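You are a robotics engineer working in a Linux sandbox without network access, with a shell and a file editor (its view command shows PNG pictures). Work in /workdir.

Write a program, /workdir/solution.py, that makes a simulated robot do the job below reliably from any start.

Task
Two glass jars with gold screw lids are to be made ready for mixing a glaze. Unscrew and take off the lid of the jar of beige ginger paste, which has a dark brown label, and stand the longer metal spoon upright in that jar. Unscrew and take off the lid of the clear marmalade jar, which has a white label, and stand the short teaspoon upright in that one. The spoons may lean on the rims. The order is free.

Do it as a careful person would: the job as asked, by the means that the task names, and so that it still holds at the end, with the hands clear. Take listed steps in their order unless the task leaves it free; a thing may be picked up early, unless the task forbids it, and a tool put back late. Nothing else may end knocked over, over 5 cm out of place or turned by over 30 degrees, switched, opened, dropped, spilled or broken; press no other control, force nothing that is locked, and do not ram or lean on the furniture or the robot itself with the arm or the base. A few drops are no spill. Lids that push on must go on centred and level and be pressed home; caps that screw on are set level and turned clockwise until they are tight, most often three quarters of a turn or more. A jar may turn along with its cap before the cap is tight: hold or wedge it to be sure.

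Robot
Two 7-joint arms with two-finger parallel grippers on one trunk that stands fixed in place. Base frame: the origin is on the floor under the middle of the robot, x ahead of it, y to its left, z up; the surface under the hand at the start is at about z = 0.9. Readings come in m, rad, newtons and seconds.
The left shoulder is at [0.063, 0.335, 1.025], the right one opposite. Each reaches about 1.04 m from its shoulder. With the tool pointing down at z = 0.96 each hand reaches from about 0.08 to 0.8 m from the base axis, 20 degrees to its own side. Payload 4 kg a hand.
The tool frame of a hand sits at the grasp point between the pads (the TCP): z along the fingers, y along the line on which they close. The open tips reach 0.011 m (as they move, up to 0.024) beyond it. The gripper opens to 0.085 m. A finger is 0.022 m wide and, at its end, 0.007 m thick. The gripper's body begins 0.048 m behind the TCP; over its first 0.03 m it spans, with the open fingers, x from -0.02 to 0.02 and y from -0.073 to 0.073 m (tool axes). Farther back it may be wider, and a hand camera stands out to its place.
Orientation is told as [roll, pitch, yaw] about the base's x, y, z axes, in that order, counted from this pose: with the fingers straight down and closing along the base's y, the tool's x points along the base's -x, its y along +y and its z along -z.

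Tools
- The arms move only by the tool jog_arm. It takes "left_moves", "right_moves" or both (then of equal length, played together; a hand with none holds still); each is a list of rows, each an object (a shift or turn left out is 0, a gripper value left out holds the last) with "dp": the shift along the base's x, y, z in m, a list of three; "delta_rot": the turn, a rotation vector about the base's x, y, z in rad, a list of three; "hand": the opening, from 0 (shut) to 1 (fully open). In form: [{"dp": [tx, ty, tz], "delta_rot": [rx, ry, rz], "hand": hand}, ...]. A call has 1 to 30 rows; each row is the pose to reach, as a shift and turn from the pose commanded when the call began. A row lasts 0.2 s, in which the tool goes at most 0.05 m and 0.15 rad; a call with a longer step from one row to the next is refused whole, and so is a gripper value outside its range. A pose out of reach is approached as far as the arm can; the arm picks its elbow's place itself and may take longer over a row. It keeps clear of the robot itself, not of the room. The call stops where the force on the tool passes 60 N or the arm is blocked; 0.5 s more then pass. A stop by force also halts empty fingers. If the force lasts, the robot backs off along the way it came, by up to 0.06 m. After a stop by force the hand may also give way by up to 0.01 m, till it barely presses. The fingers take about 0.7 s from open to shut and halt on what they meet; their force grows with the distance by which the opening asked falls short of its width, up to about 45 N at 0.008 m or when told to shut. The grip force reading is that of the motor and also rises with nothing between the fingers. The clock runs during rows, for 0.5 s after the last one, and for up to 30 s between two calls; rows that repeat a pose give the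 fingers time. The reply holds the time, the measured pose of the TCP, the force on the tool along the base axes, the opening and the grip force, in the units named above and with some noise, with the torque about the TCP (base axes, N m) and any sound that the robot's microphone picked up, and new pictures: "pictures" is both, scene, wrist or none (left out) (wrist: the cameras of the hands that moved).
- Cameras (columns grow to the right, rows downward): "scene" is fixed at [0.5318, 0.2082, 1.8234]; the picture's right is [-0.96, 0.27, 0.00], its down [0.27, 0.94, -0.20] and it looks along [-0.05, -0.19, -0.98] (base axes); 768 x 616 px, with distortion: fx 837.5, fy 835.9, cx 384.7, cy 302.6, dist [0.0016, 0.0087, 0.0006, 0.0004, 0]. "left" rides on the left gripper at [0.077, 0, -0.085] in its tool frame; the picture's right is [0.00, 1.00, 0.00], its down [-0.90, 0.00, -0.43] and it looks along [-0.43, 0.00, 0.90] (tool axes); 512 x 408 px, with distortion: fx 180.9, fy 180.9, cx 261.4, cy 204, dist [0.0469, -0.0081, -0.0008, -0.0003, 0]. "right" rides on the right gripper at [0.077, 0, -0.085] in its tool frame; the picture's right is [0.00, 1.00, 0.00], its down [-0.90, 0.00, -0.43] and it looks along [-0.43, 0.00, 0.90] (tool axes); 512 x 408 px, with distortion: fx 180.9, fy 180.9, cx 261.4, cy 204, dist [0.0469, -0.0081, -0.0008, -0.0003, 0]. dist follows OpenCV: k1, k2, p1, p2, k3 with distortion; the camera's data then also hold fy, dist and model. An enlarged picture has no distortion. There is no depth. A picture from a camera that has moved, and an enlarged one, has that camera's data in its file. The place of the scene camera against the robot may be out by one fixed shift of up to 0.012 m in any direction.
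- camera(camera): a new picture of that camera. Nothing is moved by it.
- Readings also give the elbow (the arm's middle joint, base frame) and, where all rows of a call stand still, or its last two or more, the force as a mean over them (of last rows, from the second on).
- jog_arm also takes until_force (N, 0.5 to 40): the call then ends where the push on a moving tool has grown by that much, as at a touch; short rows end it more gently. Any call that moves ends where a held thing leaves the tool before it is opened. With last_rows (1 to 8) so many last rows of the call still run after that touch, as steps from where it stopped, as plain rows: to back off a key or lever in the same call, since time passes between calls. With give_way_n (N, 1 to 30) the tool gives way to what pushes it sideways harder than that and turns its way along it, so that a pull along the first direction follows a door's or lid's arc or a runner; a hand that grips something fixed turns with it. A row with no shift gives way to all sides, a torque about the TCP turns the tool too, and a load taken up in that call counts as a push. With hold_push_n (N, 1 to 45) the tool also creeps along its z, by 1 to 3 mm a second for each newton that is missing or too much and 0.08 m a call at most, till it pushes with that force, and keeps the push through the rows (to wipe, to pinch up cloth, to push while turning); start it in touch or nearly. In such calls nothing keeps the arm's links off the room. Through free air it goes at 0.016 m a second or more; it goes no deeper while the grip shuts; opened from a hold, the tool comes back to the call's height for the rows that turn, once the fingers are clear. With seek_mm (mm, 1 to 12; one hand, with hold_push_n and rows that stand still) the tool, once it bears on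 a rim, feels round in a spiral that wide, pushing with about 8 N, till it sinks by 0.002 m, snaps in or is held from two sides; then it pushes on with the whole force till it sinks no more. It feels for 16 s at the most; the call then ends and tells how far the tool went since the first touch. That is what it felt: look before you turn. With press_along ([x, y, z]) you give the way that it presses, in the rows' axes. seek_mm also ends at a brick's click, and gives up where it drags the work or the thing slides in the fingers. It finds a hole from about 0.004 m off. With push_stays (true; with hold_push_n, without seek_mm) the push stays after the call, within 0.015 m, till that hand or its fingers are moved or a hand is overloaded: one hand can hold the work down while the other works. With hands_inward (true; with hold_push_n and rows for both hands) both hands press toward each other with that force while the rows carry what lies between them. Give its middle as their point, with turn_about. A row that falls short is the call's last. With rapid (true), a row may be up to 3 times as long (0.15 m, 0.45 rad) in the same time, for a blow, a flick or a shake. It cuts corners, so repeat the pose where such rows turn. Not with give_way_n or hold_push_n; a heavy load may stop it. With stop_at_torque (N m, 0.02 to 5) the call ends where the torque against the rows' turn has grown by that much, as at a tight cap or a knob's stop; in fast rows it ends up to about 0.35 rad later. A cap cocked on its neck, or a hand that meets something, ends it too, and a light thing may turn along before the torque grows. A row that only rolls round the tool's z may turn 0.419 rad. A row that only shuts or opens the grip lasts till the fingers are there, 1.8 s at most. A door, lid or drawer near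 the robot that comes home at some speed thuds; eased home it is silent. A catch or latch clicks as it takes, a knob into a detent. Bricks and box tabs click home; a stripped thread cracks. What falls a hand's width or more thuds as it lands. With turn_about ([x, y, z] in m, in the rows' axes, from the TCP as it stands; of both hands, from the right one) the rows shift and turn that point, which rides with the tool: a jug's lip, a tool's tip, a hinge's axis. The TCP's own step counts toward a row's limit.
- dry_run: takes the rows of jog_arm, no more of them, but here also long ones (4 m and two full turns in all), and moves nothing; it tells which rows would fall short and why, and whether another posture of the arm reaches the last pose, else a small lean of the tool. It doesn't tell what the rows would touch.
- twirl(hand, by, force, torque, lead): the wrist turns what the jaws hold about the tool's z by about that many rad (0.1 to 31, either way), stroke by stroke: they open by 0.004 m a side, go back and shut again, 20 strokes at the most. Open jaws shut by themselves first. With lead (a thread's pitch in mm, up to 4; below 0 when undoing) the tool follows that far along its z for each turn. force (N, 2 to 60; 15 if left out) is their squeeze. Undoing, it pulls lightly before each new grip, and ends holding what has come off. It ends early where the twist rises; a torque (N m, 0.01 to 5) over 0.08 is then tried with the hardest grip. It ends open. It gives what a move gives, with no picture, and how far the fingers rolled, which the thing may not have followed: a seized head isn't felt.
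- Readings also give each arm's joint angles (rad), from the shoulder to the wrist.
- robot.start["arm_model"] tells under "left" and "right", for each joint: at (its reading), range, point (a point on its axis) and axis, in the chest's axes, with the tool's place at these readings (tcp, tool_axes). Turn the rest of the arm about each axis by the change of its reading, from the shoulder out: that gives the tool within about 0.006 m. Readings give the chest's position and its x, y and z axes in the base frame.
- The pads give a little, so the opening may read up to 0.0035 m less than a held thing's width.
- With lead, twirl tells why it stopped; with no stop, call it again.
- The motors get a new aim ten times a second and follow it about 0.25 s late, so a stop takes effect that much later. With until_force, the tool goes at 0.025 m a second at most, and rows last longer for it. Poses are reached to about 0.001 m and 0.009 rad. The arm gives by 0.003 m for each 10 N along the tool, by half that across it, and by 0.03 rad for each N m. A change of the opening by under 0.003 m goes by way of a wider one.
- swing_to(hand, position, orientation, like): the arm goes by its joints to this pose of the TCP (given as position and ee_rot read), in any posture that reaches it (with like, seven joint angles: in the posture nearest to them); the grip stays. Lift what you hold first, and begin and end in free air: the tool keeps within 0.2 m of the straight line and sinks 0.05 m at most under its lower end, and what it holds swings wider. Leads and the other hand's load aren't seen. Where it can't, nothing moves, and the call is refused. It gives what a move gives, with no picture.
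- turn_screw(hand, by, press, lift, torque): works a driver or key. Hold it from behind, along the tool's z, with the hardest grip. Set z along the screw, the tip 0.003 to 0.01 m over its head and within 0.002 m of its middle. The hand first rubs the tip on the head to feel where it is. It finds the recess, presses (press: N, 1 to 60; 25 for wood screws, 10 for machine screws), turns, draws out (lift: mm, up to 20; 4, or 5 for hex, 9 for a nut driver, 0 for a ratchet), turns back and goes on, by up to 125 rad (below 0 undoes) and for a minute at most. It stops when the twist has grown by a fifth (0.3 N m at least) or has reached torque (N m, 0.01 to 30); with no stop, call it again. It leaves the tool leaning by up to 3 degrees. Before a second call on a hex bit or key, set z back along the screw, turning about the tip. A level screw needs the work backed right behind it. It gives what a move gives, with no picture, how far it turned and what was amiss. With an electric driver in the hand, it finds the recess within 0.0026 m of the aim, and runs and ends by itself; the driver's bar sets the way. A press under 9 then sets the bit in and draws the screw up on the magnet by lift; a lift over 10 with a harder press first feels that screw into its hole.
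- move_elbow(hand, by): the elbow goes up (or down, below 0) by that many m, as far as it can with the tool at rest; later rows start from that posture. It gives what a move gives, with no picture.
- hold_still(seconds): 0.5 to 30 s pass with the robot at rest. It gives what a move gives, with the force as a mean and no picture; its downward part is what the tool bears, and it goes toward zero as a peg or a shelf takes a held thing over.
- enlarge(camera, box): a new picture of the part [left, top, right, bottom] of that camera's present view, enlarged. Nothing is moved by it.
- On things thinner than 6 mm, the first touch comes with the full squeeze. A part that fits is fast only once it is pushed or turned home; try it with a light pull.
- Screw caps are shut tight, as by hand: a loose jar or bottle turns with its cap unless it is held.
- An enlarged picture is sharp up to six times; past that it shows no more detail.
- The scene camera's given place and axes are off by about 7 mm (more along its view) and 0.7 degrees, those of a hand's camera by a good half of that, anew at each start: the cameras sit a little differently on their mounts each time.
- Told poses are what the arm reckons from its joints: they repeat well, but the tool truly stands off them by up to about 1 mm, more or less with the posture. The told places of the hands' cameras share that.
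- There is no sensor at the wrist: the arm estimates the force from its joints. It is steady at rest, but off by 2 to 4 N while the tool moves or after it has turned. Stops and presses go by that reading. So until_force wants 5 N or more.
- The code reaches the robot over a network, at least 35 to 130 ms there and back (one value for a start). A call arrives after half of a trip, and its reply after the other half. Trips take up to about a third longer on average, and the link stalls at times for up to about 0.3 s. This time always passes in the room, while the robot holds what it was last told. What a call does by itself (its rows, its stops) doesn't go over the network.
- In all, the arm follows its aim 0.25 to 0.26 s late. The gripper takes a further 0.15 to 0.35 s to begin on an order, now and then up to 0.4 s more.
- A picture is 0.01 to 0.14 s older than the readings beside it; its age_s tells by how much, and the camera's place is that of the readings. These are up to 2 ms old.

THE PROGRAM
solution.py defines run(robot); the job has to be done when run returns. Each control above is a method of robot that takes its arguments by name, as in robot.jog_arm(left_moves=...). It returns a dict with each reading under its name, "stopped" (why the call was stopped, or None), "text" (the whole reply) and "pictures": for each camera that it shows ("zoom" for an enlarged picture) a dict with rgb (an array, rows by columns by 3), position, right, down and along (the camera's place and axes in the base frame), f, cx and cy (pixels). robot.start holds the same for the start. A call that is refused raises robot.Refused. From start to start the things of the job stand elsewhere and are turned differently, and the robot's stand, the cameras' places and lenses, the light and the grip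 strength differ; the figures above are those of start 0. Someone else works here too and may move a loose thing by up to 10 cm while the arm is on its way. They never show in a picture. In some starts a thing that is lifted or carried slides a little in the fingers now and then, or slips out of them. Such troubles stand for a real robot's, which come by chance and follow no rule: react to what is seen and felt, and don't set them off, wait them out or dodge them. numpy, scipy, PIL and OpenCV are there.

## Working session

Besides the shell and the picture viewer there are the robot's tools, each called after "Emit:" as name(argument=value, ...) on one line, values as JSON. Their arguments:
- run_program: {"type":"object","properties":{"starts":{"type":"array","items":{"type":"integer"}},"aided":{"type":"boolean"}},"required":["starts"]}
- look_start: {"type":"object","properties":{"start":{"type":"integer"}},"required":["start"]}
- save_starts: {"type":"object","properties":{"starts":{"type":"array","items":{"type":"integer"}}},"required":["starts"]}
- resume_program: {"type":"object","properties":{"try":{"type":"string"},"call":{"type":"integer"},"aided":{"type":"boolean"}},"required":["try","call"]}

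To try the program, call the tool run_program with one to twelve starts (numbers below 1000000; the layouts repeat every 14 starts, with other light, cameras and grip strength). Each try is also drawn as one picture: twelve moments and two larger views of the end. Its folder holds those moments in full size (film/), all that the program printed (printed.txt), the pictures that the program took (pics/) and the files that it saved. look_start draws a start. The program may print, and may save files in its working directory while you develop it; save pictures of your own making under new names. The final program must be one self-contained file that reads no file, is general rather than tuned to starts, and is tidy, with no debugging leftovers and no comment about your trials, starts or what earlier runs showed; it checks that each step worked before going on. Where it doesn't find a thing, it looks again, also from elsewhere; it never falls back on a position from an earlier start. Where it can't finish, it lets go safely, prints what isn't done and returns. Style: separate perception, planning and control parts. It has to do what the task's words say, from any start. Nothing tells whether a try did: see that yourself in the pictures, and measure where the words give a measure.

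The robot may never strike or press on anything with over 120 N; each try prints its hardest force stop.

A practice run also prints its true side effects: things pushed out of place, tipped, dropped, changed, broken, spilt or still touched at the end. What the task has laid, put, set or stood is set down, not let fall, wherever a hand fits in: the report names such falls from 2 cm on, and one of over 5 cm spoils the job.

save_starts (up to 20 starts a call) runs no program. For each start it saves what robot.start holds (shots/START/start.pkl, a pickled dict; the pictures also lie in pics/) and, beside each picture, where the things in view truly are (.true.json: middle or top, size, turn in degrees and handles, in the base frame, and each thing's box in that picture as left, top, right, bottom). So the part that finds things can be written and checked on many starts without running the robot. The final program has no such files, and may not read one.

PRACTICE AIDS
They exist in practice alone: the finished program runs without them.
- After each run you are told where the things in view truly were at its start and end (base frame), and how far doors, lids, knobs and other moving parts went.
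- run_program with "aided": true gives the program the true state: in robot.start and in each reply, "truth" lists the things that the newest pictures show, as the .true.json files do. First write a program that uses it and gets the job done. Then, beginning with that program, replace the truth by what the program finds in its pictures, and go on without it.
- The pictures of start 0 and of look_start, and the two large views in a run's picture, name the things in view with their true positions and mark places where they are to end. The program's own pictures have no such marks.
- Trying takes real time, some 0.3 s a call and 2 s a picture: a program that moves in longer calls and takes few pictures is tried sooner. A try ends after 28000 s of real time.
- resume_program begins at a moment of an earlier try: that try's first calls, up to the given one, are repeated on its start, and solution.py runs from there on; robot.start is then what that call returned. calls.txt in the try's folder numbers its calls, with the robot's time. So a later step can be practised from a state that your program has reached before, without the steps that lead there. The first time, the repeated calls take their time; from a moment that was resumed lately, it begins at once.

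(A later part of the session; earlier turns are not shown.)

```bash
cd /workdir/dev/src && cat 00_head.py 05_things.py 10_perception.py
```

```text
"""Unscrew the lids of two jars and stand a spoon in each.

Parts: facts and geometry, perception, planning, control, and the job itself.
Lengths are in metres, angles in radians, poses are 4 x 4 matrices in the base frame.
"""
import itertools
from contextlib import contextmanager, suppress
from dataclasses import dataclass, replace

import cv2
import numpy as np
from scipy import ndimage
from scipy.sparse.csgraph import dijkstra
from scipy.spatial import ConvexHull, cKDTree
from scipy.spatial.distance import cdist
from scipy.spatial.transform import Rotation

# ======================================================================================
# Facts and geometry
# ======================================================================================

COUNTER = 0.9                       # height of the work surface
UP = np.array([0.0, 0.0, 1.0])
TOOL_DOWN = np.diag([-1.0, 1.0, -1.0])   # tool axes at roll = pitch = yaw = 0
WIDE = 0.085                        # full opening of a gripper
PAD_HALF_WIDTH = 0.011
PALM = (0.048, 0.02)                # how far its face lies behind the TCP, and its half width
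CAMERA = np.array([0.077, 0.0, -0.085])  # place of a hand's camera in the tool frame
SIDES = ("left", "right")
OTHER = {"left": "right", "right": "left"}


class Setback(Exception):
    """A step did not work out; it may be tried again after a new look."""


def heading(angle):
    """Level unit vector at this angle from the base's x."""
    return np.array([np.cos(angle), np.sin(angle), 0.0])


def bearing(direction):
    return np.arctan2(direction[1], direction[0])


def mirrored(side, point):
    """A point given for the left arm, for the arm on this side."""
    return np.array(point) * (1, 1 if side == "left" else -1, 1)


def at_height(place, z):
    return np.array([place[0], place[1], z])


def make_pose(position, fingers, camera_side):
    """Tool pose whose z is along `fingers` and whose x leans to `camera_side`."""
    z = fingers / np.linalg.norm(fingers)
    x = camera_side - z * (camera_side @ z)
    x = x / np.linalg.norm(x)
    pose = np.eye(4)
    pose[:3] = np.column_stack([x, np.cross(z, x), z, position])
    return pose


def leaning_pose(position, toward, tilt, camera_above=True):
    """Tool pose with the wrist leaning by `tilt` from the vertical to the heading `toward`."""
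    out = heading(toward)
    upper_side = UP * np.sin(tilt) - out * np.cos(tilt)
    return make_pose(position, -UP * np.cos(tilt) - out * np.sin(tilt),
                     upper_side if camera_above else -upper_side)


def shifted(pose, shift):
    moved = pose.copy()
    moved[:3, 3] += shift
    return moved


def backed(pose, distance):
    """The pose drawn back along its own fingers."""
    return shifted(pose, -distance * pose[:3, 2])


def turned(pose, rotation_vector, centre):
    turn = np.eye(4)
    turn[:3, :3] = Rotation.from_rotvec(rotation_vector).as_matrix()
    turn[:3, 3] = centre - turn[:3, :3] @ centre
    return turn @ pose


def transform(pose, points):
    """Points (n, 3) of a frame, in the base frame, for one pose or a stack of them."""
    return points @ np.swapaxes(pose[..., :3, :3], -1, -2) + pose[..., None, :3, 3]


def tip_reach(opening):
    """How far the fingertips stand out beyond the TCP; the fingers swing on links."""
    return np.sqrt(0.0572 ** 2 - (opening / 2 - 0.0052) ** 2) - 0.033


def tip_depth(axes, opening):
    """How far the lowest corner of the fingertips lies under the TCP of a tool with these axes."""
    x, y, z = axes[2, :3]
    return PAD_HALF_WIDTH * abs(x) + (opening / 2 + 0.007) * abs(y) - tip_reach(opening) * z


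def finger_balls(opening):
    """Balls (x, y, z, radius; tool frame) that cover the fingers and the palm."""
    tip, pad = tip_reach(opening), opening / 2
    one = [(pad + 0.004, tip - 0.009, 0.011), (pad + 0.006, tip - 0.027, 0.012),
           (pad + 0.014, tip - 0.052, 0.017), (0.6 * pad + 0.004, -0.052, 0.017),
           (0.5 * pad + 0.036, -0.062, 0.017), (0.2 * pad + 0.046, -0.085, 0.017),
           (0.017, -0.076, 0.027)]
    return np.array([(0.0, sign * y, z, r) for y, z, r in one for sign in (-1, 1)])


WRIST_BALLS = np.array(
    [(0, 0, z, 0.041) for z in (-0.125, -0.155, -0.185, -0.215)] + [(0, 0, -0.25, 0.048)]
    + [(-0.037, y, z, 0.018) for y in (-0.009, 0.009) for z in (-0.096, -0.113)]    # cable box
    + [(0.081, 0, -0.1, 0.021), (0.055, 0, -0.116, 0.012)]                          # camera
    + [(x, y, -0.151, 0.019) for x in (0.04, 0.06) for y in (-0.032, 0, 0.032)])    # sensor bar


def hand_balls(opening):
    return np.vstack([finger_balls(opening), WRIST_BALLS])


# Along a spoon from the bowl's tip, in thousandths of its length:
# distance, half width, and height of the edge while it lies with the bowl up.
SPOON_SHAPE = np.array([
    (0, 0, 82), (0, 18, 82), (16, 42, 82), (42, 66, 82), (85, 90, 83), (132, 100, 84),
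    (175, 103, 85), (222, 95, 86), (265, 74, 87), (296, 48, 88), (318, 24, 90), (345, 16, 92),
    (423, 16, 87), (530, 21, 66), (635, 26, 42), (740, 29, 21), (820, 31, 11), (925, 32, 8),
    (968, 32, 12), (990, 23, 14), (1000, 0, 15)]) / 1000


@dataclass
class Spoon:
    """Its frame has the origin under the bowl's tip, x toward the handle, z out of the bowl."""
    name: str
    length: float
    pose: np.ndarray = None
    standing: bool = False

    def point(self, share):
        """Point of the middle line (spoon frame) at this share of the length from the tip."""
        height = np.interp(share, SPOON_SHAPE[:, 0], SPOON_SHAPE[:, 2])
        return np.array([share, 0.0, height]) * self.length

    def outline(self, step=0.004):
        edge = SPOON_SHAPE * self.length
        return segments(np.vstack([edge, edge[::-1] * [1, -1, 1]]), step=step)

    def balls(self):
        shares = np.linspace(0.08, 0.98, 13)
        widths = np.interp(shares, SPOON_SHAPE[:, 0], SPOON_SHAPE[:, 1]) * self.length
        return np.array([[*self.point(share), width + 0.001] for share, width in zip(shares, widths)])


@dataclass
class Jar:
    """Heights are counted from the counter."""
    name: str
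    radius: float
    shoulder: float
    rim: float
    rim_radius: float
    lid_radius: float
    lid_bottom: float
    lid_top: float
    spoon: Spoon
    place: np.ndarray = None
    home: np.ndarray = None     # where it belongs, while it stands elsewhere to be opened
    closed: bool = True
    lid_place: np.ndarray = None

    @property
    def top(self):
        return COUNTER + (self.lid_top if self.closed else self.rim)

    def undone(self):
        """What is still to be done with this jar."""
        steps = [(self.closed, f"the lid of the {self.name} is not off"),
                 (self.home is not None, f"the {self.name} is not back in its place"),
                 (not self.spoon.standing, f"the {self.spoon.name} does not stand in the {self.name}")]
        return [text for is_open, text in steps if is_open]

    def lid_balls(self):
        return np.array([[*(self.lid_radius - 0.01) * heading(angle) + 0.009 * UP, 0.012]
                         for angle in np.arange(8) * np.pi / 4])

    def outline(self, closed):
        if closed:
            return segments(ring(self.lid_radius, self.lid_top - 0.001))
        return segments(ring(self.rim_radius, self.rim))


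@dataclass
class Load:
    """A thing in a hand. The origin of its own frame is on the counter while it rests there."""
    name: str
    pose: np.ndarray        # in the tool frame
    own_balls: np.ndarray   # in its own frame
    tip_up: float = 0.0     # the slope at which the hand can bring it down to the counter

    def balls(self):
        return np.column_stack([transform(self.pose, self.own_balls[:, :3]), self.own_balls[:, 3]])


def jars_of_the_job():
    return [Jar("marmalade jar", radius=0.036, shoulder=0.08, rim=0.103, rim_radius=0.028,
                lid_radius=0.0305, lid_bottom=0.092, lid_top=0.106,
                spoon=Spoon("teaspoon", 0.14)),
            Jar("ginger paste jar", radius=0.0375, shoulder=0.106, rim=0.125, rim_radius=0.032,
                lid_radius=0.0345, lid_bottom=0.117, lid_top=0.128,
                spoon=Spoon("long spoon", 0.189))]


# ======================================================================================
# Perception
# ======================================================================================

class View:
    """A picture without distortion, with the place that it was taken from.

    `balls` (centres, radii) cover the robot; what lies behind them counts as not seen."""

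    def __init__(self, picture, origin, balls=None):
        self.origin = origin
        self.axes = np.array([picture["right"], picture["down"], picture["along"]])
        self.focal = picture["f"]
        self.lens = np.array([[self.focal, 0, picture["cx"]],
                              [0, picture.get("fy", self.focal), picture["cy"]], [0, 0, 1]])
        self.rgb = np.ascontiguousarray(picture["rgb"])
        filled = np.ones(self.rgb.shape[:2], np.uint8)
        if "dist" in picture:
            self.rgb, filled = (cv2.undistort(image, self.lens, np.array(picture["dist"]))
                                for image in (self.rgb, filled))
        self.sight = np.full(filled.shape, np.inf, np.float32)      # depth up to the robot
        if balls is not None:
            self._hide(*balls)
        self.sight[~ndimage.binary_erosion(filled, iterations=4)] = 0
        self._edges = {}

    def _hide(self, centres, radii):
        rows, columns = np.mgrid[1:self.sight.shape[0]:3, 1:self.sight.shape[1]:3]
        rays = self.rays(columns, rows)
        lengths = np.linalg.norm(rays, axis=-1)
        centres = centres - self.origin
        along = rays @ centres.T / lengths[..., None]
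        hit = ((centres ** 2).sum(1) - along ** 2 < radii ** 2) & (along > radii)
        depth = np.where(hit, along, np.inf).min(-1) / lengths
        self.sight = cv2.resize(depth.astype(np.float32), self.sight.shape[::-1],
                                interpolation=cv2.INTER_NEAREST)

    def rays(self, columns, rows):
        """Directions through pixels, one unit of depth long."""
        pixels = np.stack([columns, rows, np.ones_like(rows)], -1)
        return pixels @ (np.linalg.inv(self.lens).T @ self.axes)

    def project(self, points):
        """Pixels (column + i row) and depths of points."""
        scaled = (points - self.origin) @ (self.lens @ self.axes).T
        depth = np.maximum(scaled[..., 2], 1e-3)
        return (scaled[..., 0] + 1j * scaled[..., 1]) / depth, depth

    def sees(self, pixels, depth):
        return (depth > 0.02) & (depth < sample(self.sight, pixels, cv2.INTER_NEAREST))

    def edges(self, blur):
        """The picture's edge field, spread over about `blur` pixels."""
        level = int(np.clip(np.round(2 * np.log2(blur)), 0, 8))
        if None not in self._edges:
            self._edges[None] = edge_field(self.rgb, self.sight > 0.3)
        if level not in self._edges:
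            self._edges[level] = spread(self._edges[None], 2 ** (level / 2))
        return self._edges[level]


def sample(image, pixels, interpolation=cv2.INTER_LINEAR):
    """Values of an image at pixels (column + i row); zero outside it."""
    flat = pixels.reshape(len(pixels), -1).astype(np.complex64)
    values = cv2.remap(image, flat.real.copy(), flat.imag.copy(), interpolation)
    return values.reshape(pixels.shape + image.shape[2:])


def edge_field(rgb, seen):
    """Thin edges, each as a vector at twice the edge's angle; faint ones are shorter."""
    smooth = cv2.GaussianBlur(rgb.astype(np.float32), (0, 0), 0.8)
    slopes = cv2.Sobel(smooth, -1, 1, 0) + 1j * cv2.Sobel(smooth, -1, 0, 1)
    slope = np.take_along_axis(slopes, np.abs(slopes).argmax(2)[..., None], 2)[..., 0]
    grain = np.median(np.abs(slope[seen])) + 2.0
    thin = cv2.Canny(slope.real.astype(np.int16), slope.imag.astype(np.int16),
                     1.5 * grain, 2.5 * grain, L2gradient=True) > 0
    field = -slope ** 2 / (np.abs(slope) ** 2 + (2.5 * grain) ** 2) * thin
    return np.dstack([field.real, field.imag]).astype(np.float32)


def spread(field, blur):
    """Widen the edges of a field; a full edge keeps about the length 1."""
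    wide = cv2.GaussianBlur(field, (0, 0), blur) * np.float32(2.5 * blur)
    return wide / np.maximum(1, np.linalg.norm(wide, axis=2, keepdims=True) ** 0.7)


def agreement(edges, directions):
    """1 where an edge runs along the direction (complex), -1 where it runs across."""
    doubled = directions ** 2 / (np.abs(directions) ** 2 + 1e-12)
    return edges[..., 0] * doubled.real + edges[..., 1] * doubled.imag


def match(views, outlines, tolerance):
    """How well each outline (n, segments, 2 ends, 3) lies on edges: about 0 to 1."""
    total, count = np.zeros(len(outlines)), np.zeros(len(outlines))
    for view in views:
        ends, depths = view.project(outlines)
        pixels = ends.mean(-1)
        seen = view.sees(pixels, depths[..., 0])
        edges = sample(view.edges(tolerance * view.focal / np.median(depths[0])), pixels)
        total += (agreement(edges, ends[..., 1] - ends[..., 0]) * seen).sum(1)
        count += seen.sum(1)
    return total / np.maximum(count, max(0.5 * outlines.shape[1], 0.8 * count.max()))


def fit(views, outline_at, guess, spans, tolerance):
    """Search round a guess, coarse to fine, for the outline that lies best on the edges.

    `outline_at` turns rows of parameters into outlines. Gives the parameters and their match."""
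    steps = np.linspace(-1, 1, 7 if len(guess) <= 3 else 5)
    grid = np.array(list(itertools.product(steps, repeat=len(guess))))
    best, spans = np.array(guess, float), np.array(spans, float)
    for shrink in 0.55 ** np.arange(7):
        trials = best + grid * spans * shrink
        best = trials[match(views, outline_at(trials), tolerance * shrink).argmax()]
    return best, float(match(views, outline_at(best[None]), 0.0008)[0])


def segments(*lines, step=0.004):
    """Short segments (n, 2, 3) that run along polylines."""
    pieces = []
    for line in lines:
        run = np.append(0, np.cumsum(np.linalg.norm(np.diff(line, axis=0), axis=1)))
        marks = np.linspace(0, run[-1], max(int(run[-1] / step), 1) + 1)
        points = np.column_stack([np.interp(marks, run, values) for values in np.transpose(line)])
        pieces.append(np.stack([points[:-1], points[1:]], 1))
    return np.concatenate(pieces)


def ring(radius, z):
    angles = np.linspace(0, 2 * np.pi, 49)
    return np.column_stack([radius * np.cos(angles), radius * np.sin(angles), np.full(49, z)])


def find_mount_error(pictures, tool, gap):
    """True less told place of a hand's camera (tool frame), from where it sees its own pads.

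    The pictures share the opening; the last one was taken at the pose `tool`."""
    steady = np.percentile([picture["rgb"] for picture in pictures], 70, axis=0).astype(np.uint8)
    view = View({**pictures[-1], "rgb": steady}, pictures[-1]["position"])
    brightness = np.log(cv2.GaussianBlur(steady.astype(np.float32).sum(2), (0, 0), 0.6) + 30)
    brightness = cv2.undistort(brightness, view.lens, np.array(pictures[-1]["dist"]))
    x, y, tip = PAD_HALF_WIDTH, gap / 2, tip_reach(gap)
    pad = segments([(x, y + 0.0013, tip - 0.034), (x, y + 0.0013, tip - 0.003)],
                   [(x, y + 0.006, tip - 0.002), (x, y + 0.002, tip - 0.002)],
                   [(x - 0.003, y, tip), (0.003 - x, y, tip)],
                   [(-x, y, tip - 0.004), (-x, y, tip - 0.034)], step=0.001)
    pads = np.concatenate([pad, pad[:, ::-1] * [1, -1, 1]])

    def contrast(errors, reach):
        points = (pads - errors[:, None, None]).reshape(len(errors), -1, 3)
        ends = view.project(transform(tool, points))[0].reshape(len(errors), -1, 2)
        outward = 1j * reach * np.exp(1j * np.angle(ends[..., 1] - ends[..., 0]))
        middles = ends.mean(-1)
        rise = sample(brightness, middles + outward) - sample(brightness, middles - outward)
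        return rise.mean(1)

    grid = np.array(list(itertools.product(np.linspace(-1, 1, 15), repeat=3)))
    error = np.zeros(3)
    for span, reach in ((0.011, 2.0), (0.003, 1.0), (0.001, 0.7)):
        trials = error + span * grid
        error = trials[contrast(trials, reach).argmax()]
    return error
```

```bash
cd /workdir/dev/src && cat 11_stereo.py 12_search.py 14_scene.py
```

```text
def edge_points(view, others):
    """The edges of one view in space: each at the depth where the other views look most alike."""
    def gray(of):
        return cv2.GaussianBlur(cv2.cvtColor(of.rgb, cv2.COLOR_RGB2GRAY).astype(np.float32), (0, 0), 0.6)

    def window_mean(image):
        return cv2.blur(image, (5, 5))[rows, columns]

    outlines = cv2.Canny(cv2.GaussianBlur(view.rgb, (0, 0), 0.7), 25, 50, L2gradient=True) > 0
    rows, columns = np.nonzero(outlines & np.isinf(view.sight))
    rays, own = view.rays(columns, rows), gray(view)
    own_mean = window_mean(own)
    own_variance = window_mean(own * own) - own_mean ** 2
    nearness = np.linspace(1 / 1.1, 1 / 0.16, 110)
    total, count = np.zeros((2, len(nearness), len(rows)), np.float32)
    for other in others:
        image, projection = gray(other), other.lens @ other.axes
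        for index, near in enumerate(nearness):
            plane = projection @ view.axes.T @ np.linalg.inv(view.lens)
            plane[:, 2] += projection @ (view.origin - other.origin) * near
            warped = cv2.warpPerspective(image, plane, own.shape[::-1],
                                         flags=cv2.INTER_LINEAR | cv2.WARP_INVERSE_MAP)
            mean = window_mean(warped)
            likeness = (window_mean(own * warped) - own_mean * mean) / np.sqrt(
                (own_variance + 4) * (window_mean(warped * warped) - mean ** 2 + 4))
            pixels, depth = other.project(view.origin + rays / near)
            seen = other.sees(pixels[None], depth + 1)[0]
            total[index] += np.maximum(likeness, 0) * seen
            count[index] += seen
    scores = total / np.maximum(count, 0.7 * len(others))
    best, each = scores[1:-1].argmax(0) + 1, np.arange(len(rows))
    before, peak, after = (scores[best + step, each] for step in (-1, 0, 1))
    rival = np.where(np.abs(np.arange(len(nearness))[:, None] - best) > 4, scores, 0).max(0)
    between = np.clip(0.5 * (before - after) / np.minimum(before - 2 * peak + after, -1e-6), -1, 1)
    near = nearness[best] + between * (nearness[1] - nearness[0])
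    return (view.origin + rays / near[:, None])[(peak > 0.6) & (peak - rival > 0.08)]


def point_cloud(views):
    """Edge points on which at least three of the views agree; the views face the same way."""
    clouds = []
    for view in views:
        nearest = sorted(views, key=lambda other: np.linalg.norm(other.origin - view.origin))
        clouds.append(edge_points(view, nearest[1:5]))
    trees = [cKDTree(cloud) for cloud in clouds]
    return np.vstack([cloud[sum(tree.query(cloud)[0] < 0.004 for tree in trees) >= 3]
                      for cloud in clouds])


def without_specks(cloud):
    """The points in front of the robot that have many neighbours."""
    cloud = cloud[cloud[:, 0] > 0.2]
    return cloud[cKDTree(cloud).query(cloud, k=[15])[0][:, 0] < 0.012]


def counter_border(cloud):
    """Lines (outward normal, offset) that bound the counter."""
    level = cloud[np.abs(cloud[:, 2] - COUNTER) < 0.008, :2]
    if len(level) < 100:
        raise Setback("the counter is not to be seen")
    return ConvexHull(level).equations


def inside(border, places):
    """How far places lie within the counter's border."""
    return -(places[..., :2] @ border[:, :2].T + border[:, 2]).max(-1)


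CELL = 0.002
PLAN_X, PLAN_Y = np.meshgrid(np.arange(0.2, 1.0, CELL), np.arange(-0.55, 0.55, CELL), indexing="ij")


def seen_from_above(view, z):
    """The view laid onto the level plane at height z, and where that plane is seen well."""
    pixels, depth = view.project(np.dstack([PLAN_X, PLAN_Y, np.full_like(PLAN_X, z)]))
    seen = view.sees(pixels, depth) & (depth < 3.5 * (view.origin[2] - z))
    return sample(view.rgb, pixels), cv2.erode(seen.astype(np.uint8), np.ones((5, 5))) > 0


def plan_edges(views, z):
    """Edges on the level plane at height z; those of other heights blur away between views."""
    total, count = 0.0, 0.0
    for view in views:
        rgb, seen = seen_from_above(view, z)
        if seen.any():
            total = total + spread(edge_field(rgb, seen), 1.0) * seen[..., None]
            count = count + seen
    return (total / np.maximum(count, 3)[..., None]).astype(np.float32)


def scan(layers, outline):
    """Match of an outline with its origin at each cell of the plan; `layers` maps z to edges."""
    heights = np.array(list(layers))
    middles, runs = outline.mean(1), outline[:, 1] - outline[:, 0]
    margin = int(np.abs(middles[:, :2]).max() / CELL) + 2
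    total = np.zeros(np.add(PLAN_X.shape, 2 * margin), np.float32)
    for middle, run in zip(middles, runs):
        edges = layers[heights[np.abs(heights - middle[2]).argmin()]]
        row, column = margin - np.rint(middle[:2] / CELL).astype(int)
        total[row:row + PLAN_X.shape[0], column:column + PLAN_X.shape[1]] += agreement(
            edges, np.complex64(run[1] + 1j * run[0]))
    return total[margin:-margin, margin:-margin] / len(outline)


def peaks(scores, count, apart):
    """Cells of the best local maxima."""
    rows, columns = np.nonzero(scores == ndimage.maximum_filter(scores, int(apart / CELL)))
    order = np.argsort(-scores[rows, columns])[:count]
    return list(zip(rows[order], columns[order]))


def level_poses(rows):
    """Poses on the counter from rows of (x, y, turn)."""
    poses = np.tile(np.eye(4), (len(rows), 1, 1))
    poses[:, :3, :3] = Rotation.from_rotvec(rows[:, 2:] * UP).as_matrix()
    poses[:, :2, 3], poses[:, 2, 3] = rows[:, :2], COUNTER
    return poses


def placed(poses, outline):
    return transform(poses, outline.reshape(-1, 3)).reshape(len(poses), *outline.shape)


def yellowness(views, points):
    """Of each point, over the views that see it: near 0 for steel and glass, over 0.5 for gold."""
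    values = []
    for view in views:
        pixels, depth = view.project(points[None])
        red, green, blue = sample(view.rgb, pixels)[0].astype(float).T
        value = (np.minimum(red, green) - blue) / (np.maximum(red, green) + 10)
        values.append(np.ma.array(value, mask=~view.sees(pixels, depth)[0]))
    return np.ma.median(np.ma.array(values), axis=0).filled(0.0)


def fit_jar(views, jar, place, closed, reach=0.012):
    """The jar's place near a guess, and how well it matches."""
    outline = jar.outline(closed)
    if len(views) == 1:
        toward = views[0].origin - place
        spread_angle = np.arccos(min(jar.radius / np.hypot(*toward[:2]), 1))
        sides = [jar.radius * heading(np.arctan2(toward[1], toward[0]) + sign * spread_angle)
                 for sign in (-1, 1)]
        if np.hypot(*toward[:2]) > 0.5 * toward[2]:
            outline = np.vstack([outline, segments(
                *[(side + 0.015 * UP, side + (jar.shoulder - 0.005) * UP) for side in sides], step=0.006)])
    best, score = fit(views, lambda rows: placed(level_poses(np.pad(rows, ((0, 0), (0, 1)))), outline),
                      place[:2], [reach, reach], reach / 3)
    return at_height(best, COUNTER), score


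def find_jar(views, jar, taken):
    """The place of a jar, told by the height and the size of its top; None if it is not seen.

    A jar that was seen before is looked for round its last place. `taken` are other jars' places."""
    outline = jar.outline(jar.closed) + COUNTER * UP
    z = outline[0, 0, 2]
    scores = scan({z: plan_edges(views, z)}, outline)
    for cell in peaks(scores, 8, 0.04):
        place = np.array([PLAN_X[cell], PLAN_Y[cell], COUNTER])
        if scores[cell] < 0.2 or any(np.linalg.norm(place - other) < 0.05 for other in taken):
            continue
        if jar.place is None and not has_gold_top(views, jar, place):
            continue
        if jar.place is None or np.linalg.norm(place - jar.place) < 0.25:
            return fit_jar(views, jar, place, jar.closed, reach=0.004)[0]
    return None


def has_gold_top(views, jar, place):
    top, round_it = (np.median(yellowness(views, place + ring(radius, jar.lid_top)))
                     for radius in (0.7 * jar.lid_radius, jar.lid_radius + 0.012))
    return top > 0.22 and round_it < top


def sees_handle(cloud, scene, jar):
    """Whether edge points rise from the jar's mouth as far as the handle of its spoon should."""
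    stick_out = jar.spoon.length - jar.rim
    rise = cloud[:, 2] - jar.top
    over_mouth = np.linalg.norm((cloud - jar.place)[:, :2], axis=1) < jar.rim_radius + 0.6 * rise
    is_new = scene.room(cloud[:, None], 0.0, [jar.name, jar.spoon.name]) > 0.005
    counts = np.histogram(rise[over_mouth & is_new], np.linspace(0.25, 0.85, 4) * stick_out)[0]
    return bool((counts >= 8).all())


def spoon_candidates(views, border, spoon):
    """Poses at which this spoon may lie on the counter, likeliest first."""
    on_counter = inside(border, np.dstack([PLAN_X, PLAN_Y])) > 0.018
    layers = {z: plan_edges(views, z) * on_counter[..., None] for z in COUNTER + np.array([0.003, 0.009, 0.015])}
    turns = level_poses(np.array([(0, 0, turn) for turn in np.radians(np.arange(0, 360, 4))]))
    middle = np.array([spoon.length / 2, 0, 0])
    scores = np.array([scan(layers, outline)
                       for outline in placed(turns, spoon.outline(spoon.length / 22) - middle)])
    poses = []
    for row, column in peaks(scores.max(0), 5, 0.04):
        turn = turns[scores[:, row, column].argmax()]
        poses.append(shifted(turn, [PLAN_X[row, column], PLAN_Y[row, column], 0] - turn[:3, :3] @ middle))
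    return poses


def fit_spoon(views, spoon, pose, normal, reach, swing):
    """The spoon's pose near a guess, and how well it matches.

    It may be shifted within the plane that has this normal, and turned about the normal."""
    middle = transform(pose, spoon.point(0.5)[None])[0]
    across = np.cross(normal, pose[:3, 0])
    across /= np.linalg.norm(across)
    along = np.cross(across, normal)

    def poses(rows):
        moves = np.tile(np.eye(4), (len(rows), 1, 1))
        moves[:, :3, :3] = Rotation.from_rotvec(rows[:, 2:] * normal).as_matrix()
        moves[:, :3, 3] = middle - moves[:, :3, :3] @ middle + rows[:, :1] * along + rows[:, 1:2] * across
        return moves @ pose

    outline = spoon.outline()
    best, score = fit(views, lambda rows: placed(poses(rows), outline), [0, 0, 0],
                      [reach, reach, swing], reach / 3)
    return poses(best[None])[0], score


class Scene:
    """The counter with what stands on it and hangs over it; tells how much room there is."""

    VOXEL = 0.005
    CORNER = np.array([0.15, -0.7, COUNTER])
    SHAPE = (190, 280, 84)

    def __init__(self, cloud, border, jars):
        self.border, self.jars = border, jars
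        hangs = cloud[:, 2] > COUNTER + (self.SHAPE[2] - 1) * self.VOXEL
        self.cupboard = self._lower_front_edge(cloud[hangs])
        loose = np.where(inside(border, cloud) > 0.015, 0.008, 0.025)
        clutter = cloud[~hangs & (cloud[:, 2] > COUNTER + loose)]
        for x, y, radius, top in self.posts():
            halo = np.where(clutter[:, 2] < COUNTER + 0.035, 0.025, 0.01)    # stray points of the thing itself
            clutter = clutter[(np.hypot(clutter[:, 0] - x, clutter[:, 1] - y) > radius + halo)
                              | (clutter[:, 2] > top + 0.03 + radius)]
        solid = np.arange(self.SHAPE[2]) <= self._heights(clutter)[..., None]
        self.distance = (ndimage.distance_transform_edt(~solid) * self.VOXEL).astype(np.float32)

    @staticmethod
    def _lower_front_edge(hanging):
        """(x, z) beyond and above which all is taken, with room for handles and fittings."""
        if len(hanging) < 100:
            return np.array([np.inf, np.inf])
        front = np.percentile(hanging[:, 0], 1)
        underside = np.percentile(hanging[hanging[:, 0] < front + 0.15, 2], 2)
        return np.array([front - 0.035, underside - 0.01])

    def _heights(self, points):
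        """Top voxel of each column, -1 for none; groups of only a few points are left out."""
        cells = np.rint((points - self.CORNER) / self.VOXEL).astype(int)
        x, y, z = cells[((cells >= 0) & (cells < self.SHAPE)).all(1)].T
        heights = np.full(self.SHAPE[:2], -1)
        np.maximum.at(heights, (x, y), z)
        groups, count = ndimage.label(ndimage.binary_dilation(heights >= 0), np.ones((3, 3)))
        heights[np.bincount(groups[x, y], minlength=count + 1)[groups] < 120] = -1
        return ndimage.grey_closing(heights, 3)

    def posts(self, ignore=()):
        """The things of the job as upright cylinders (x, y, radius, top)."""
        posts = []
        for jar in self.jars:
            spoon = jar.spoon
            if jar.place is not None and jar.name not in ignore:
                posts.append((*jar.place[:2], jar.radius, jar.top))
            if jar.lid_place is not None:
                posts.append((*jar.lid_place[:2], jar.lid_radius, COUNTER + 0.015))
            if spoon.name in ignore:
                continue
            if spoon.standing and jar.place is not None:
                posts.append((*jar.place[:2], 0.3 * spoon.length, COUNTER + spoon.length + 0.005))
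            elif spoon.pose is not None:
                balls = spoon.balls()
                posts += [(*centre[:2], radius, COUNTER + 0.018)
                          for centre, radius in zip(transform(spoon.pose, balls[:, :3]), balls[:, 3])]
        return posts

    def room(self, centres, radii, ignore=()):
        """Least distance from each set of balls (..., m) to all but the things named."""
        x, y, z = np.moveaxis(centres, -1, 0)
        cells = np.moveaxis((centres - self.CORNER) / self.VOXEL, -1, 0)
        room = ndimage.map_coordinates(self.distance, cells, order=1, mode="nearest")
        room = np.minimum(room, corner_distance(self.cupboard[0] - x, self.cupboard[1] - z))
        if "counter" not in ignore:
            room = np.minimum(room, z - COUNTER)
        for post_x, post_y, radius, top in self.posts(ignore):
            near = z < top + 0.12
            room[near] = np.minimum(room[near], corner_distance(
                np.hypot(x[near] - post_x, y[near] - post_y) - radius, z[near] - top))
        return (room - radii).min(-1)

    def floor_room(self, places, ignore=()):
        """Radius of the free patch of counter round each place."""
        centres = places[..., None, :] * [1, 1, 0] + COUNTER * UP
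        return np.minimum(self.room(centres, 0.0, (*ignore, "counter")), inside(self.border, places))


class UnseenScene:
    """Before the first look, all that is ahead of the robot and well under its hands counts as taken."""

    @staticmethod
    def room(centres, radii, ignore=()):
        return (corner_distance(0.25 - centres[..., 0], centres[..., 2] - COUNTER - 0.22) - radii).min(-1)


def corner_distance(first, second):
    """Signed distance to a solid from the signed distances to its two faces."""
    return np.hypot(np.maximum(first, 0), np.maximum(second, 0)) + np.minimum(np.maximum(first, second), 0)
```

```bash
cd /workdir/dev/src && cat 20_arm.py 22_planner.py 24_plans.py
```

```text
# ======================================================================================
# Planning
# ======================================================================================

class Arm:
    """Kinematics of one arm, for many postures at once."""

    ELBOW_UP = np.array([0.0, 0.5, 0.0, 1.5, 0.0, 1.1, 0.0])
    LIMIT_MARGIN = 0.12

    def __init__(self, start, side):
        model = start["arm_model"][side]
        chest = np.eye(4)
        chest[:3] = np.column_stack([*start["chest axes"], start["chest position"]])
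        self.zero = np.array(model["at"])
        self.low, self.high = np.array(model["range"]).T
        self.points = transform(chest, np.array(model["point"]))
        self.axes = np.array(model["axis"]) @ chest[:3, :3].T
        self.axes /= np.linalg.norm(self.axes, axis=1, keepdims=True)
        x, _, z = np.array(model["tool_axes"])
        self.tool = chest @ make_pose(model["tcp"], z, x)
        self.shoulder = self.points[1]

    def forward(self, joints):
        """Tool poses, and a point on and the direction of each joint's axis."""
        frame = np.tile(np.eye(4), (len(joints), 1, 1))
        points, axes = [], []
        for point, axis, angle in zip(self.points, self.axes, (joints - self.zero).T):
            points.append(frame[:, :3, :3] @ point + frame[:, :3, 3])
            axes.append(frame[:, :3, :3] @ axis)
            skew = np.cross(np.eye(3), axis)
            step = np.tile(np.eye(4), (len(joints), 1, 1))
            step[:, :3, :3] += (np.sin(angle)[:, None, None] * skew
                                + (1 - np.cos(angle))[:, None, None] * (skew @ skew))
            step[:, :3, 3] = point - step[:, :3, :3] @ point
            frame = frame @ step
        return frame @ self.tool, np.stack(points, 1), np.stack(axes, 1)

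    def _converge(self, poses, joints, rounds, elbow_pull):
        for done in range(rounds):
            tool, points, axes = self.forward(joints)
            turn = Rotation.from_matrix(poses[:, :3, :3] @ np.swapaxes(tool[:, :3, :3], 1, 2))
            error = np.hstack([poses[:, :3, 3] - tool[:, :3, 3], 0.3 * turn.as_rotvec()])
            jacobian = np.concatenate([np.cross(axes, tool[:, None, :3, 3] - points), 0.3 * axes], 2)
            inverse = jacobian @ np.linalg.inv(np.swapaxes(jacobian, 1, 2) @ jacobian + 4e-4 * np.eye(6))
            pull = np.zeros_like(joints)
            pull[:, 2] = -elbow_pull * joints[:, 2] * (done < rounds - 6)
            miss = error - np.einsum("nji,nj->ni", jacobian, pull)
            step = pull + np.einsum("nji,ni->nj", inverse, miss)
            joints = joints + step / np.maximum(1, np.abs(step).max(1, keepdims=True) / 0.35)
            joints[:, :6] = np.clip(joints[:, :6], self.low[:6], self.high[:6])
        return joints, np.linalg.norm(error, axis=1) < 0.002

    def solve(self, paths, seed=None):
        """Postures (n, k, 7) that follow n paths of k poses, and which paths can be followed.

        Without a seed posture, each path is begun with the elbow up."""
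        joints = np.tile(self.ELBOW_UP if seed is None else seed, (len(paths), 1))
        joints, able = self._converge(paths[:, 0], joints, 30, 0.3 if seed is None else 0.0)
        if seed is None:
            joints[:, 6] = (joints[:, 6] + np.pi) % (2 * np.pi) - np.pi
        postures = [joints]
        for index in range(1, paths.shape[1]):
            joints, reached = self._converge(paths[:, index], joints, 10, 0.0)
            able &= reached
            postures.append(joints)
        postures = np.stack(postures, 1)
        return postures, able & (self.slack(postures) > self.LIMIT_MARGIN)

    def slack(self, postures):
        """Least distance from a joint limit or a stretched elbow along each path."""
        room = np.minimum(postures - self.low, self.high - postures)
        room[..., 3] = np.minimum(room[..., 3], postures[..., 3] - 0.25)
        return room.min((-1, -2))

    def balls(self, joints, tool_balls):
        """Centres (n, m, 3) and radii (m) of balls that cover the arm and what is on its tool."""
        tool, points, axes = self.forward(joints)
        shoulder, elbow, wrist = points[:, 1], points[:, 3], points[:, 5]
        links = [shoulder + (elbow - shoulder) * share for share in (0.4, 0.6, 0.8)]
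        links += [elbow + (wrist - elbow) * share for share in (0.0, 0.2, 0.4, 0.6, 0.8)]
        links += [wrist + axes[:, 5] * side for side in (-0.03, 0.03)]
        radii = [0.06] * 3 + [0.08, 0.065, 0.055, 0.055, 0.06] + [0.05] * 2
        return (np.concatenate([transform(tool, tool_balls[:, :3]), np.stack(links, 1)], 1),
                np.concatenate([tool_balls[:, 3], radii]))


@dataclass
class Way:
    """A run of tool poses for one hand, with the arm's posture and covering balls at each."""
    side: str
    poses: np.ndarray
    postures: np.ndarray
    centres: np.ndarray
    radii: np.ndarray
    cost: float


def gap_between(centres, radii, other_centres, other_radii):
    """Least gap from each set of balls (..., m) to all of some other balls."""
    other_radii = np.broadcast_to(other_radii, other_centres.shape[:-1]).ravel()
    gaps = cdist(centres.reshape(-1, 3), other_centres.reshape(-1, 3)) - other_radii
    return (gaps.min(1).reshape(centres.shape[:-1]) - radii).min(-1)


def crowding(room):
    """Cost of passing something with this much room."""
    return 0.008 / np.clip(room - 0.003, 0.001, 0.04)


def clear_of(ways, other):
    """Those ways that keep clear of a way of the other hand, cheapest first."""
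    gaps = [gap_between(way.centres, way.radii, other.centres, other.radii).min() for way in ways]
    return cheapest_first(replace(way, cost=way.cost + crowding(gap))
                          for way, gap in zip(ways, gaps) if gap > Planner.LEAST_ROOM)


def cheapest_first(ways):
    return sorted(ways, key=lambda way: way.cost)


def best_pair(firsts, seconds_for, purpose):
    """The cheapest pair of ways among the first few; `seconds_for` gives the partners of a way."""
    pairs = ((first, second) for first in firsts for second in seconds_for(first)[:1])
    pairs = list(itertools.islice(pairs, 25))
    if not pairs:
        raise Setback(f"there is no room to {purpose}")
    return min(pairs, key=lambda pair: pair[0].cost + pair[1].cost)


class Planner:
    """Finds ways and routes on which an arm keeps clear of the scene and of the other arm."""

    LEAST_ROOM = 0.006      # on ways, which are gone slowly and with a guard on the force
    ROUTE_ROOM = 0.02       # on routes between them

    def __init__(self, arms):
        self.arms, self.scene = arms, UnseenScene()
        self.variety = 0.0      # random share of the costs, so that a step is not tried alike twice
        self._random = np.random.default_rng(0)
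        columns = [(*arm.shoulder - depth * UP, 0.065) for arm in arms.values() for depth in (0, 0.08, 0.16)]
        mast = [(-0.04, 0.0, z, 0.08) for z in np.arange(0.85, 1.7, 0.1)]
        self._trunk = np.array(columns + mast)
        self.parked = {side: arm.solve(self.park_pose(side)[None, None])[0][0, 0]
                       for side, arm in arms.items()}

    @staticmethod
    def park_pose(side):
        return leaning_pose(mirrored(side, (0.35, 0.35, 1.24)), np.pi, 0.35)

    def _room(self, centres, radii, other_arm, touching=()):
        return np.minimum.reduce([self.scene.room(centres, radii, touching),
                                  gap_between(centres, radii, self._trunk[:, :3], self._trunk[:, 3]),
                                  gap_between(centres, radii, *other_arm)])

    def ways(self, side, options, tool_balls, touching=(), near=None, other_arm=None):
        """The options (cost, poses) that this hand can follow, cheapest first.

        It may come right up to the things named in `touching`. Postures like `near` are preferred.
        The other arm counts as parked unless its balls are given."""
        costs, paths = (np.array(column) for column in zip(*options))
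        centres, radii = transform(paths, tool_balls[:, :3]), tool_balls[:, 3]
        free = ((self.scene.room(centres, radii, touching).min(1) > self.LEAST_ROOM)
                & (self.scene.room(centres, radii).min(1) > -0.003))
        if not free.any():
            return []
        arm, costs, paths = self.arms[side], costs[free], paths[free]
        postures, able = arm.solve(paths)
        centres, radii = arm.balls(postures.reshape(-1, 7), tool_balls)
        centres = centres.reshape(*paths.shape[:2], -1, 3)
        other_arm = other_arm or self.arms[OTHER[side]].balls(self.parked[OTHER[side]][None], hand_balls(WIDE))
        room = self._room(centres, radii, other_arm, touching).min(1)
        travel = np.abs(postures[:, 0] - (self.parked[side] if near is None else near)).sum(1)
        costs = (costs + crowding(room) + 0.1 / np.maximum(arm.slack(postures), 0.01) + 0.08 * travel
                 + self.variety * self._random.random(len(costs)))
        return cheapest_first(Way(side, paths[index], postures[index], centres[index], radii, costs[index])
                              for index in np.flatnonzero(able & (room > self.LEAST_ROOM)))

    def route(self, side, start, goal, tool_balls, other_arm):
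        """Postures to swing through from `start` to `goal`, the goal included."""
        arm = self.arms[side]
        levers = np.array([0.8, 0.8, 0.6, 0.6, 0.4, 0.4, 0.2])      # about how far a radian moves the arm
        ends = np.array([start, goal])
        end_room = self._room(*arm.balls(ends, tool_balls), other_arm)

        def spare_room(postures):
            ramp = end_room - 0.003 + 0.05 * cdist(postures * levers, ends * levers)
            wanted = np.minimum(ramp.min(1), self.ROUTE_ROOM)
            return self._room(*arm.balls(postures, tool_balls), other_arm) - wanted

        def is_clear(first, second):
            postures = np.linspace(first, second, int(np.abs(second - first) @ levers / 0.015) + 2)
            return all((spare_room(some) > 0).all() for some in (postures[::5], postures))

        if is_clear(start, goal):
            return [goal]
        for scatter in (0.3, 0.5, 0.8):
            shares = np.clip(self._random.uniform(-0.4, 1.4, (400, 1)), 0, 1)
            stops = start + (goal - start) * shares + self._random.normal(size=(400, 7)) * (
                scatter * self._random.random((400, 1)))
            stops = stops[(arm.slack(stops[:, None]) > arm.LIMIT_MARGIN) & (spare_room(stops) > 0.01)]
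            nodes = np.vstack([ends, stops[:150]])
            found = shortest_chain(nodes, cdist(nodes * levers, nodes * levers) + 0.1, is_clear)
            if found is not None:
                return found
        raise Setback(f"there is no free route for the {side} arm")


def shortest_chain(nodes, lengths, is_clear):
    """The nodes after the first on the shortest chain of clear legs to the second; None if none is found."""
    clear = set()
    for _ in range(700):
        distances, following = dijkstra(lengths, indices=1, return_predecessors=True)
        if np.isinf(distances[0]):
            break
        chain = [0]
        while chain[-1] != 1:
            chain.append(following[chain[-1]])
        for leg in set(zip(chain, chain[1:])) - clear:
            if not is_clear(*nodes[list(leg)]):
                lengths[leg] = lengths[leg[::-1]] = np.inf
                break
            clear.add(leg)
        else:
            return nodes[chain[1:]]
    return None


ALL_ROUND = np.radians(np.arange(0, 360, 15))
PICK_OPENING, TAKE_OPENING = 0.03, 0.05
NECK = 0.47                 # share of a spoon's length at which it stands high enough to be picked up
JAR_FLOOR = 0.005
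SPOTS = np.array([(x, y, COUNTER) for x in np.arange(0.3, 0.8, 0.02) for y in np.arange(-0.45, 0.46, 0.02)])


def approach(grasp, *distances):
    return [backed(grasp, distance) for distance in distances] + [grasp]


@contextmanager
def supposing(jar, place):
    """Plan as if the jar stood at this place, or nowhere."""
    true_place, jar.place = jar.place, place
    try:
        yield
    finally:
        jar.place = true_place


def plan_opening(planner, jar):
    """Ways for the hand that turns the lid and for the one that holds the jar.

    The turning way is: hover, grasp, three steps of one stroke, lid lifted."""
    holds, twists = [], []
    for toward, tilt, height in itertools.product(ALL_ROUND, np.radians([68, 76, 84]), (0.042, 0.058)):
        palm = PALM[0] * np.sin(tilt) - PALM[1] * np.cos(tilt)
        grasp = backed(leaning_pose(jar.place + height * UP, toward, tilt), max(jar.radius + 0.004 - palm, 0))
        holds.append((0.0, approach(grasp, 0.09, 0.06, 0.03)))
    for toward, tilt, stroke, camera_above in itertools.product(
            ALL_ROUND, np.radians([0, 15, 30, 45, 60]), np.radians([90, 60, 40]), (True, False)):
        grasp = leaning_pose(jar.place, toward, tilt, camera_above)
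        grasp = shifted(grasp, (jar.lid_bottom - 0.003 + tip_depth(grasp, 2 * jar.lid_radius)) * UP)
        steps = [shifted(turned(grasp, angle * UP, jar.place), 0.0012 * angle * UP)
                 for angle in np.linspace(0, stroke, 4)]
        twists.append((tilt + 1.2 / stroke, [backed(grasp, 0.07), *steps, shifted(steps[-1], 0.035 * UP)]))
    holding, twisting = ({side: planner.ways(side, options, hand_balls(WIDE), [jar.name]) for side in SIDES}
                         for options in (holds, twists))
    return best_pair(cheapest_first(twisting["left"] + twisting["right"]),
                     lambda twist: clear_of(holding[OTHER[twist.side]], twist), f"open the {jar.name}")


def plan_carrying(planner, jar, goal):
    """A way to carry the jar, unturned and just over the counter: two hovers, grasp, on the way, goal, off."""
    options = []
    for toward, tilt in itertools.product(np.radians(np.arange(0, 360, 7.5)), np.radians([12, 22, 32, 45, 60])):
        grasp = leaning_pose(jar.place + (jar.lid_top - 0.029) * UP, toward, tilt)
        carry = [shifted(grasp, (goal - jar.place) * share) for share in np.linspace(0.125, 1, 8)]
        options.append((0.0, [*approach(grasp, 0.08, 0.04), *carry, backed(carry[-1], 0.08)]))
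    with supposing(jar, None):
        ways = cheapest_first(way for side in SIDES for way in planner.ways(side, options, hand_balls(WIDE)))
    if not ways:
        raise Setback(f"there is no room to carry the {jar.name}")
    return ways[0]


def plan_work_spot(planner, jar):
    """A place to which the jar can be carried in a straight line, and where it can be opened."""
    shifts = SPOTS - jar.place
    lines = jar.place + shifts[:, None] * np.linspace(0, 1, 40)[:, None]
    room = planner.scene.floor_room(lines, [jar.name]) - jar.radius
    least, last = room.min(1), room[:, -1]
    costs = (np.linalg.norm(shifts, axis=1) + 1.5 * np.abs(SPOTS[:, 0] - 0.5) - 3 * np.minimum(last, 0.08)
             - 20 * np.minimum(least, 0.01))
    usable = [index for index in np.argsort(costs) if least[index] > min(room[0, 0], 0) - 0.005]
    for spot in SPOTS[usable[:24:2]]:
        with suppress(Setback):
            plan_carrying(planner, jar, spot)
            with supposing(jar, spot):
                plan_opening(planner, jar)
            return spot
    raise Setback(f"there is no place at which the {jar.name} can be opened")


def spot_costs(scene, *places):
    """Costs of the spots: by their distances from these places, and for being near the counter's edge."""
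    return (20 * np.maximum(0.13 - inside(scene.border, SPOTS), 0)
            + sum(2 * np.linalg.norm((SPOTS - place)[:, :2], axis=1) for place in places))


def plan_putting_down(planner, side, joints, load, other_arm, keep_away):
    """A way to set a load on a free patch of counter, far from the places in `keep_away`: hover, down, off."""
    tool = planner.arms[side].forward(joints[None])[0][0]
    middle = at_height(load.own_balls[:, :3].mean(0), 0)
    radius = (np.linalg.norm(load.own_balls[:, :2] - middle[:2], axis=1) + load.own_balls[:, 3]).max()
    rest = shifted(turned(np.linalg.inv(load.pose), [0, -load.tip_up, 0], np.zeros(3)), -middle)
    balls = hand_balls(WIDE if load.name == "lid" else PICK_OPENING)
    rest = shifted(rest, max((balls[:, 3] - transform(rest, balls[:, :3])[:, 2]).max() - 0.001, 0) * UP)
    room = planner.scene.floor_room(SPOTS) - radius
    costs = spot_costs(planner.scene, tool[:3, 3]) + 3 * crowding(room)
    for place in keep_away:
        costs += 8 * np.maximum(0.2 - np.linalg.norm(SPOTS - place, axis=1), 0)
    options = []
    for index in [index for index in np.argsort(costs) if room[index] > 0.01][:120:2]:
        for angle in ALL_ROUND[::3]:
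            down = shifted(turned(rest, angle * UP, np.zeros(3)), SPOTS[index])
            options.append((costs[index], [shifted(down, 0.05 * UP), down, backed(down, 0.06)]))
    ways = planner.ways(side, options, balls, ["counter"], joints, other_arm) if options else []
    if not ways:
        raise Setback(f"there is no room to put the {load.name} down")
    return ways[0]


def plan_picks(planner, side, spoon):
    """Ways to take a lying spoon by the edges of its neck: three hovers, grasp, lifted."""
    neck = transform(spoon.pose, spoon.point(NECK)[None])[0]
    along = heading(bearing(spoon.pose[:3, 0]))
    options = []
    for pitch, roll, camera_side in itertools.product(np.radians([0, -15, 15, -30, 30]),
                                                      np.radians([0, -12, 12]), (-1, 1)):
        grasp = turned(make_pose(neck, -UP, camera_side * along), pitch * np.cross(UP, along), neck)
        grasp = turned(grasp, roll * along, neck)
        depth = max(tip_depth(grasp, opening) for opening in (0.007, PICK_OPENING))
        grasp = backed(grasp, (neck[2] - depth - COUNTER - 0.0015) / grasp[2, 2])
        options.append((1.5 * abs(pitch) + 6 * abs(roll) + 0.3 * camera_side,
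                        [*approach(grasp, 0.09, 0.05, 0.02), shifted(grasp, 0.04 * UP)]))
    return planner.ways(side, options, hand_balls(PICK_OPENING), [spoon.name, "counter"])


def end_pinch(spoon, slant, camera_out):
    """Tool pose (spoon frame) that pinches the handle's end flat, at a slant to the handle."""
    fingers = np.array([-np.cos(slant), np.sin(slant), 0.0])
    crossing = spoon.point(1 - 0.016 / spoon.length)
    return make_pose(crossing - 0.008 * fingers, fingers, np.array([1.0 if camera_out else -1.0, 0, 0]))


def standing_poses(jar, facing, pinch):
    """Tool poses that lower a pinched spoon, its bowl open to the heading `facing`, into the jar.

    They are: hover, bowl at the mouth, standing (or fingertips just over the rim), off."""
    tip = jar.place + JAR_FLOOR * UP - 0.055 * jar.spoon.length * heading(facing)
    down = make_pose(tip, heading(facing), UP) @ pinch
    mouth = shifted(down, (jar.rim - JAR_FLOOR + 0.005) * UP)
    down = shifted(down, max(jar.top + 0.003 + tip_depth(down, 0.004) - down[2, 3], 0) * UP)
    return [shifted(mouth, 0.025 * UP), mouth, down, backed(down, 0.07)]


def plan_standings(planner, side, jar, pinch):
    options = [(0.0, standing_poses(jar, facing, pinch)) for facing in ALL_ROUND]
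    return planner.ways(side, options, hand_balls(PICK_OPENING), [jar.name])


def plan_spoon(planner, jar):
    """The way to pick the spoon up, the other hand's pinch (slant, camera_out), and its way into the jar."""
    plans = []
    for side in SIDES:
        picks = plan_picks(planner, side, jar.spoon)
        for style in itertools.product(np.radians([20, 35, 50, 65]), (True, False)) if picks else ():
            for standing in plan_standings(planner, OTHER[side], jar, end_pinch(jar.spoon, *style))[:1]:
                plans.append((picks[0].cost + standing.cost + 0.5 * abs(style[0] - 0.7), picks[0], style, standing))
    if not plans:
        raise Setback(f"there is no room to bring the {jar.spoon.name} into the {jar.name}")
    return min(plans, key=lambda plan: plan[0])[1:]


def plan_hand_over(planner, side, joints, load, spoon, style, standing):
    """Ways for the giving hand (offer, off) and the taking one (two hovers, pinch), low over free counter."""
    tool = planner.arms[side].forward(joints[None])[0][0]
    pinches = [end_pinch(spoon, sign * style[0], style[1]) for sign in (1, -1)]
    costs = (spot_costs(planner.scene, tool[:3, 3], standing.poses[0, :3, 3])
             + 8 * np.maximum(0.13 - planner.scene.floor_room(SPOTS), 0))
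    options = []
    for index, height, angle, dip in itertools.product(
            np.argsort(costs)[[0, 8, 25, 60, 120]], (0.11, 0.17), ALL_ROUND[::2], np.radians([10, 40, 70])):
        pose = np.eye(4)
        pose[:3, :3] = Rotation.from_euler("yz", [-dip, angle]).as_matrix()
        pose[:3, 3] = SPOTS[index] + height * UP - pose[:3, :3] @ spoon.point(NECK)
        offer = pose @ np.linalg.inv(load.pose)
        options.append((costs[index] + 4 * height, [offer, backed(offer, 0.07)]))
    offers = planner.ways(side, options, np.vstack([hand_balls(PICK_OPENING), load.balls()]), near=joints)

    def takings(offer):
        options = [(0.0, approach(offer.poses[0] @ load.pose @ pinch, 0.07, 0.035)) for pinch in pinches]
        ways = planner.ways(OTHER[side], options, hand_balls(TAKE_OPENING), near=standing.postures[0])
        bare = np.isin(np.arange(len(offer.radii)) - len(hand_balls(0)), range(len(load.own_balls)), invert=True)
        return clear_of(ways, replace(offer, centres=offer.centres[:, bare], radii=offer.radii[bare]))

    return best_pair(offers, takings, f"hand the {spoon.name} over")


def plan_watches(planner, side, jar):
    """Ways for a camera with a free sight of the jar's mouth: a pose, then four close beside it."""
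    distance = 0.24
    sight = [(*CAMERA + reach * UP, 0.012) for reach in np.arange(0.04, distance - 0.07, 0.02)]
    options = []
    for toward, tilt in itertools.product(ALL_ROUND, np.radians([35, 50, 65])):
        pose = leaning_pose(at_height(jar.place, jar.top + 0.03), toward, tilt)
        pose = shifted(backed(pose, distance), -pose[:3, :3] @ CAMERA)
        beside = [(0.004, 0.018, 0), (0.018, 0.008, 0), (0.018, -0.01, 0), (0.002, -0.018, 0)]
        options.append((abs(tilt - 0.95), [pose] + [shifted(pose, pose[:3, :3] @ step) for step in beside]))
    return planner.ways(side, options, np.vstack([hand_balls(WIDE), sight]))


def plan_watch(planner, jar):
    watches = cheapest_first(way for side in SIDES for way in plan_watches(planner, side, jar))
    if not watches:
        raise Setback(f"there is no free sight of the {jar.name}")
    return watches[0]


def plan_watched_standing(planner, side, jar, load):
    """Ways for the hand that lowers the spoon and for the one that watches, best facing the bowl."""
    watches = plan_watches(planner, OTHER[side], jar)

    def partners(standing):
        face = (standing.poses[0] @ load.pose)[:3, 2]
        return clear_of([replace(watch, cost=watch.cost - 2 * abs(face @ watch.poses[0, :3, 2]))
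                         for watch in watches], standing)

    return best_pair(plan_standings(planner, side, jar, np.linalg.inv(load.pose)), partners,
                     f"stand the {load.name} in the {jar.name}")
```

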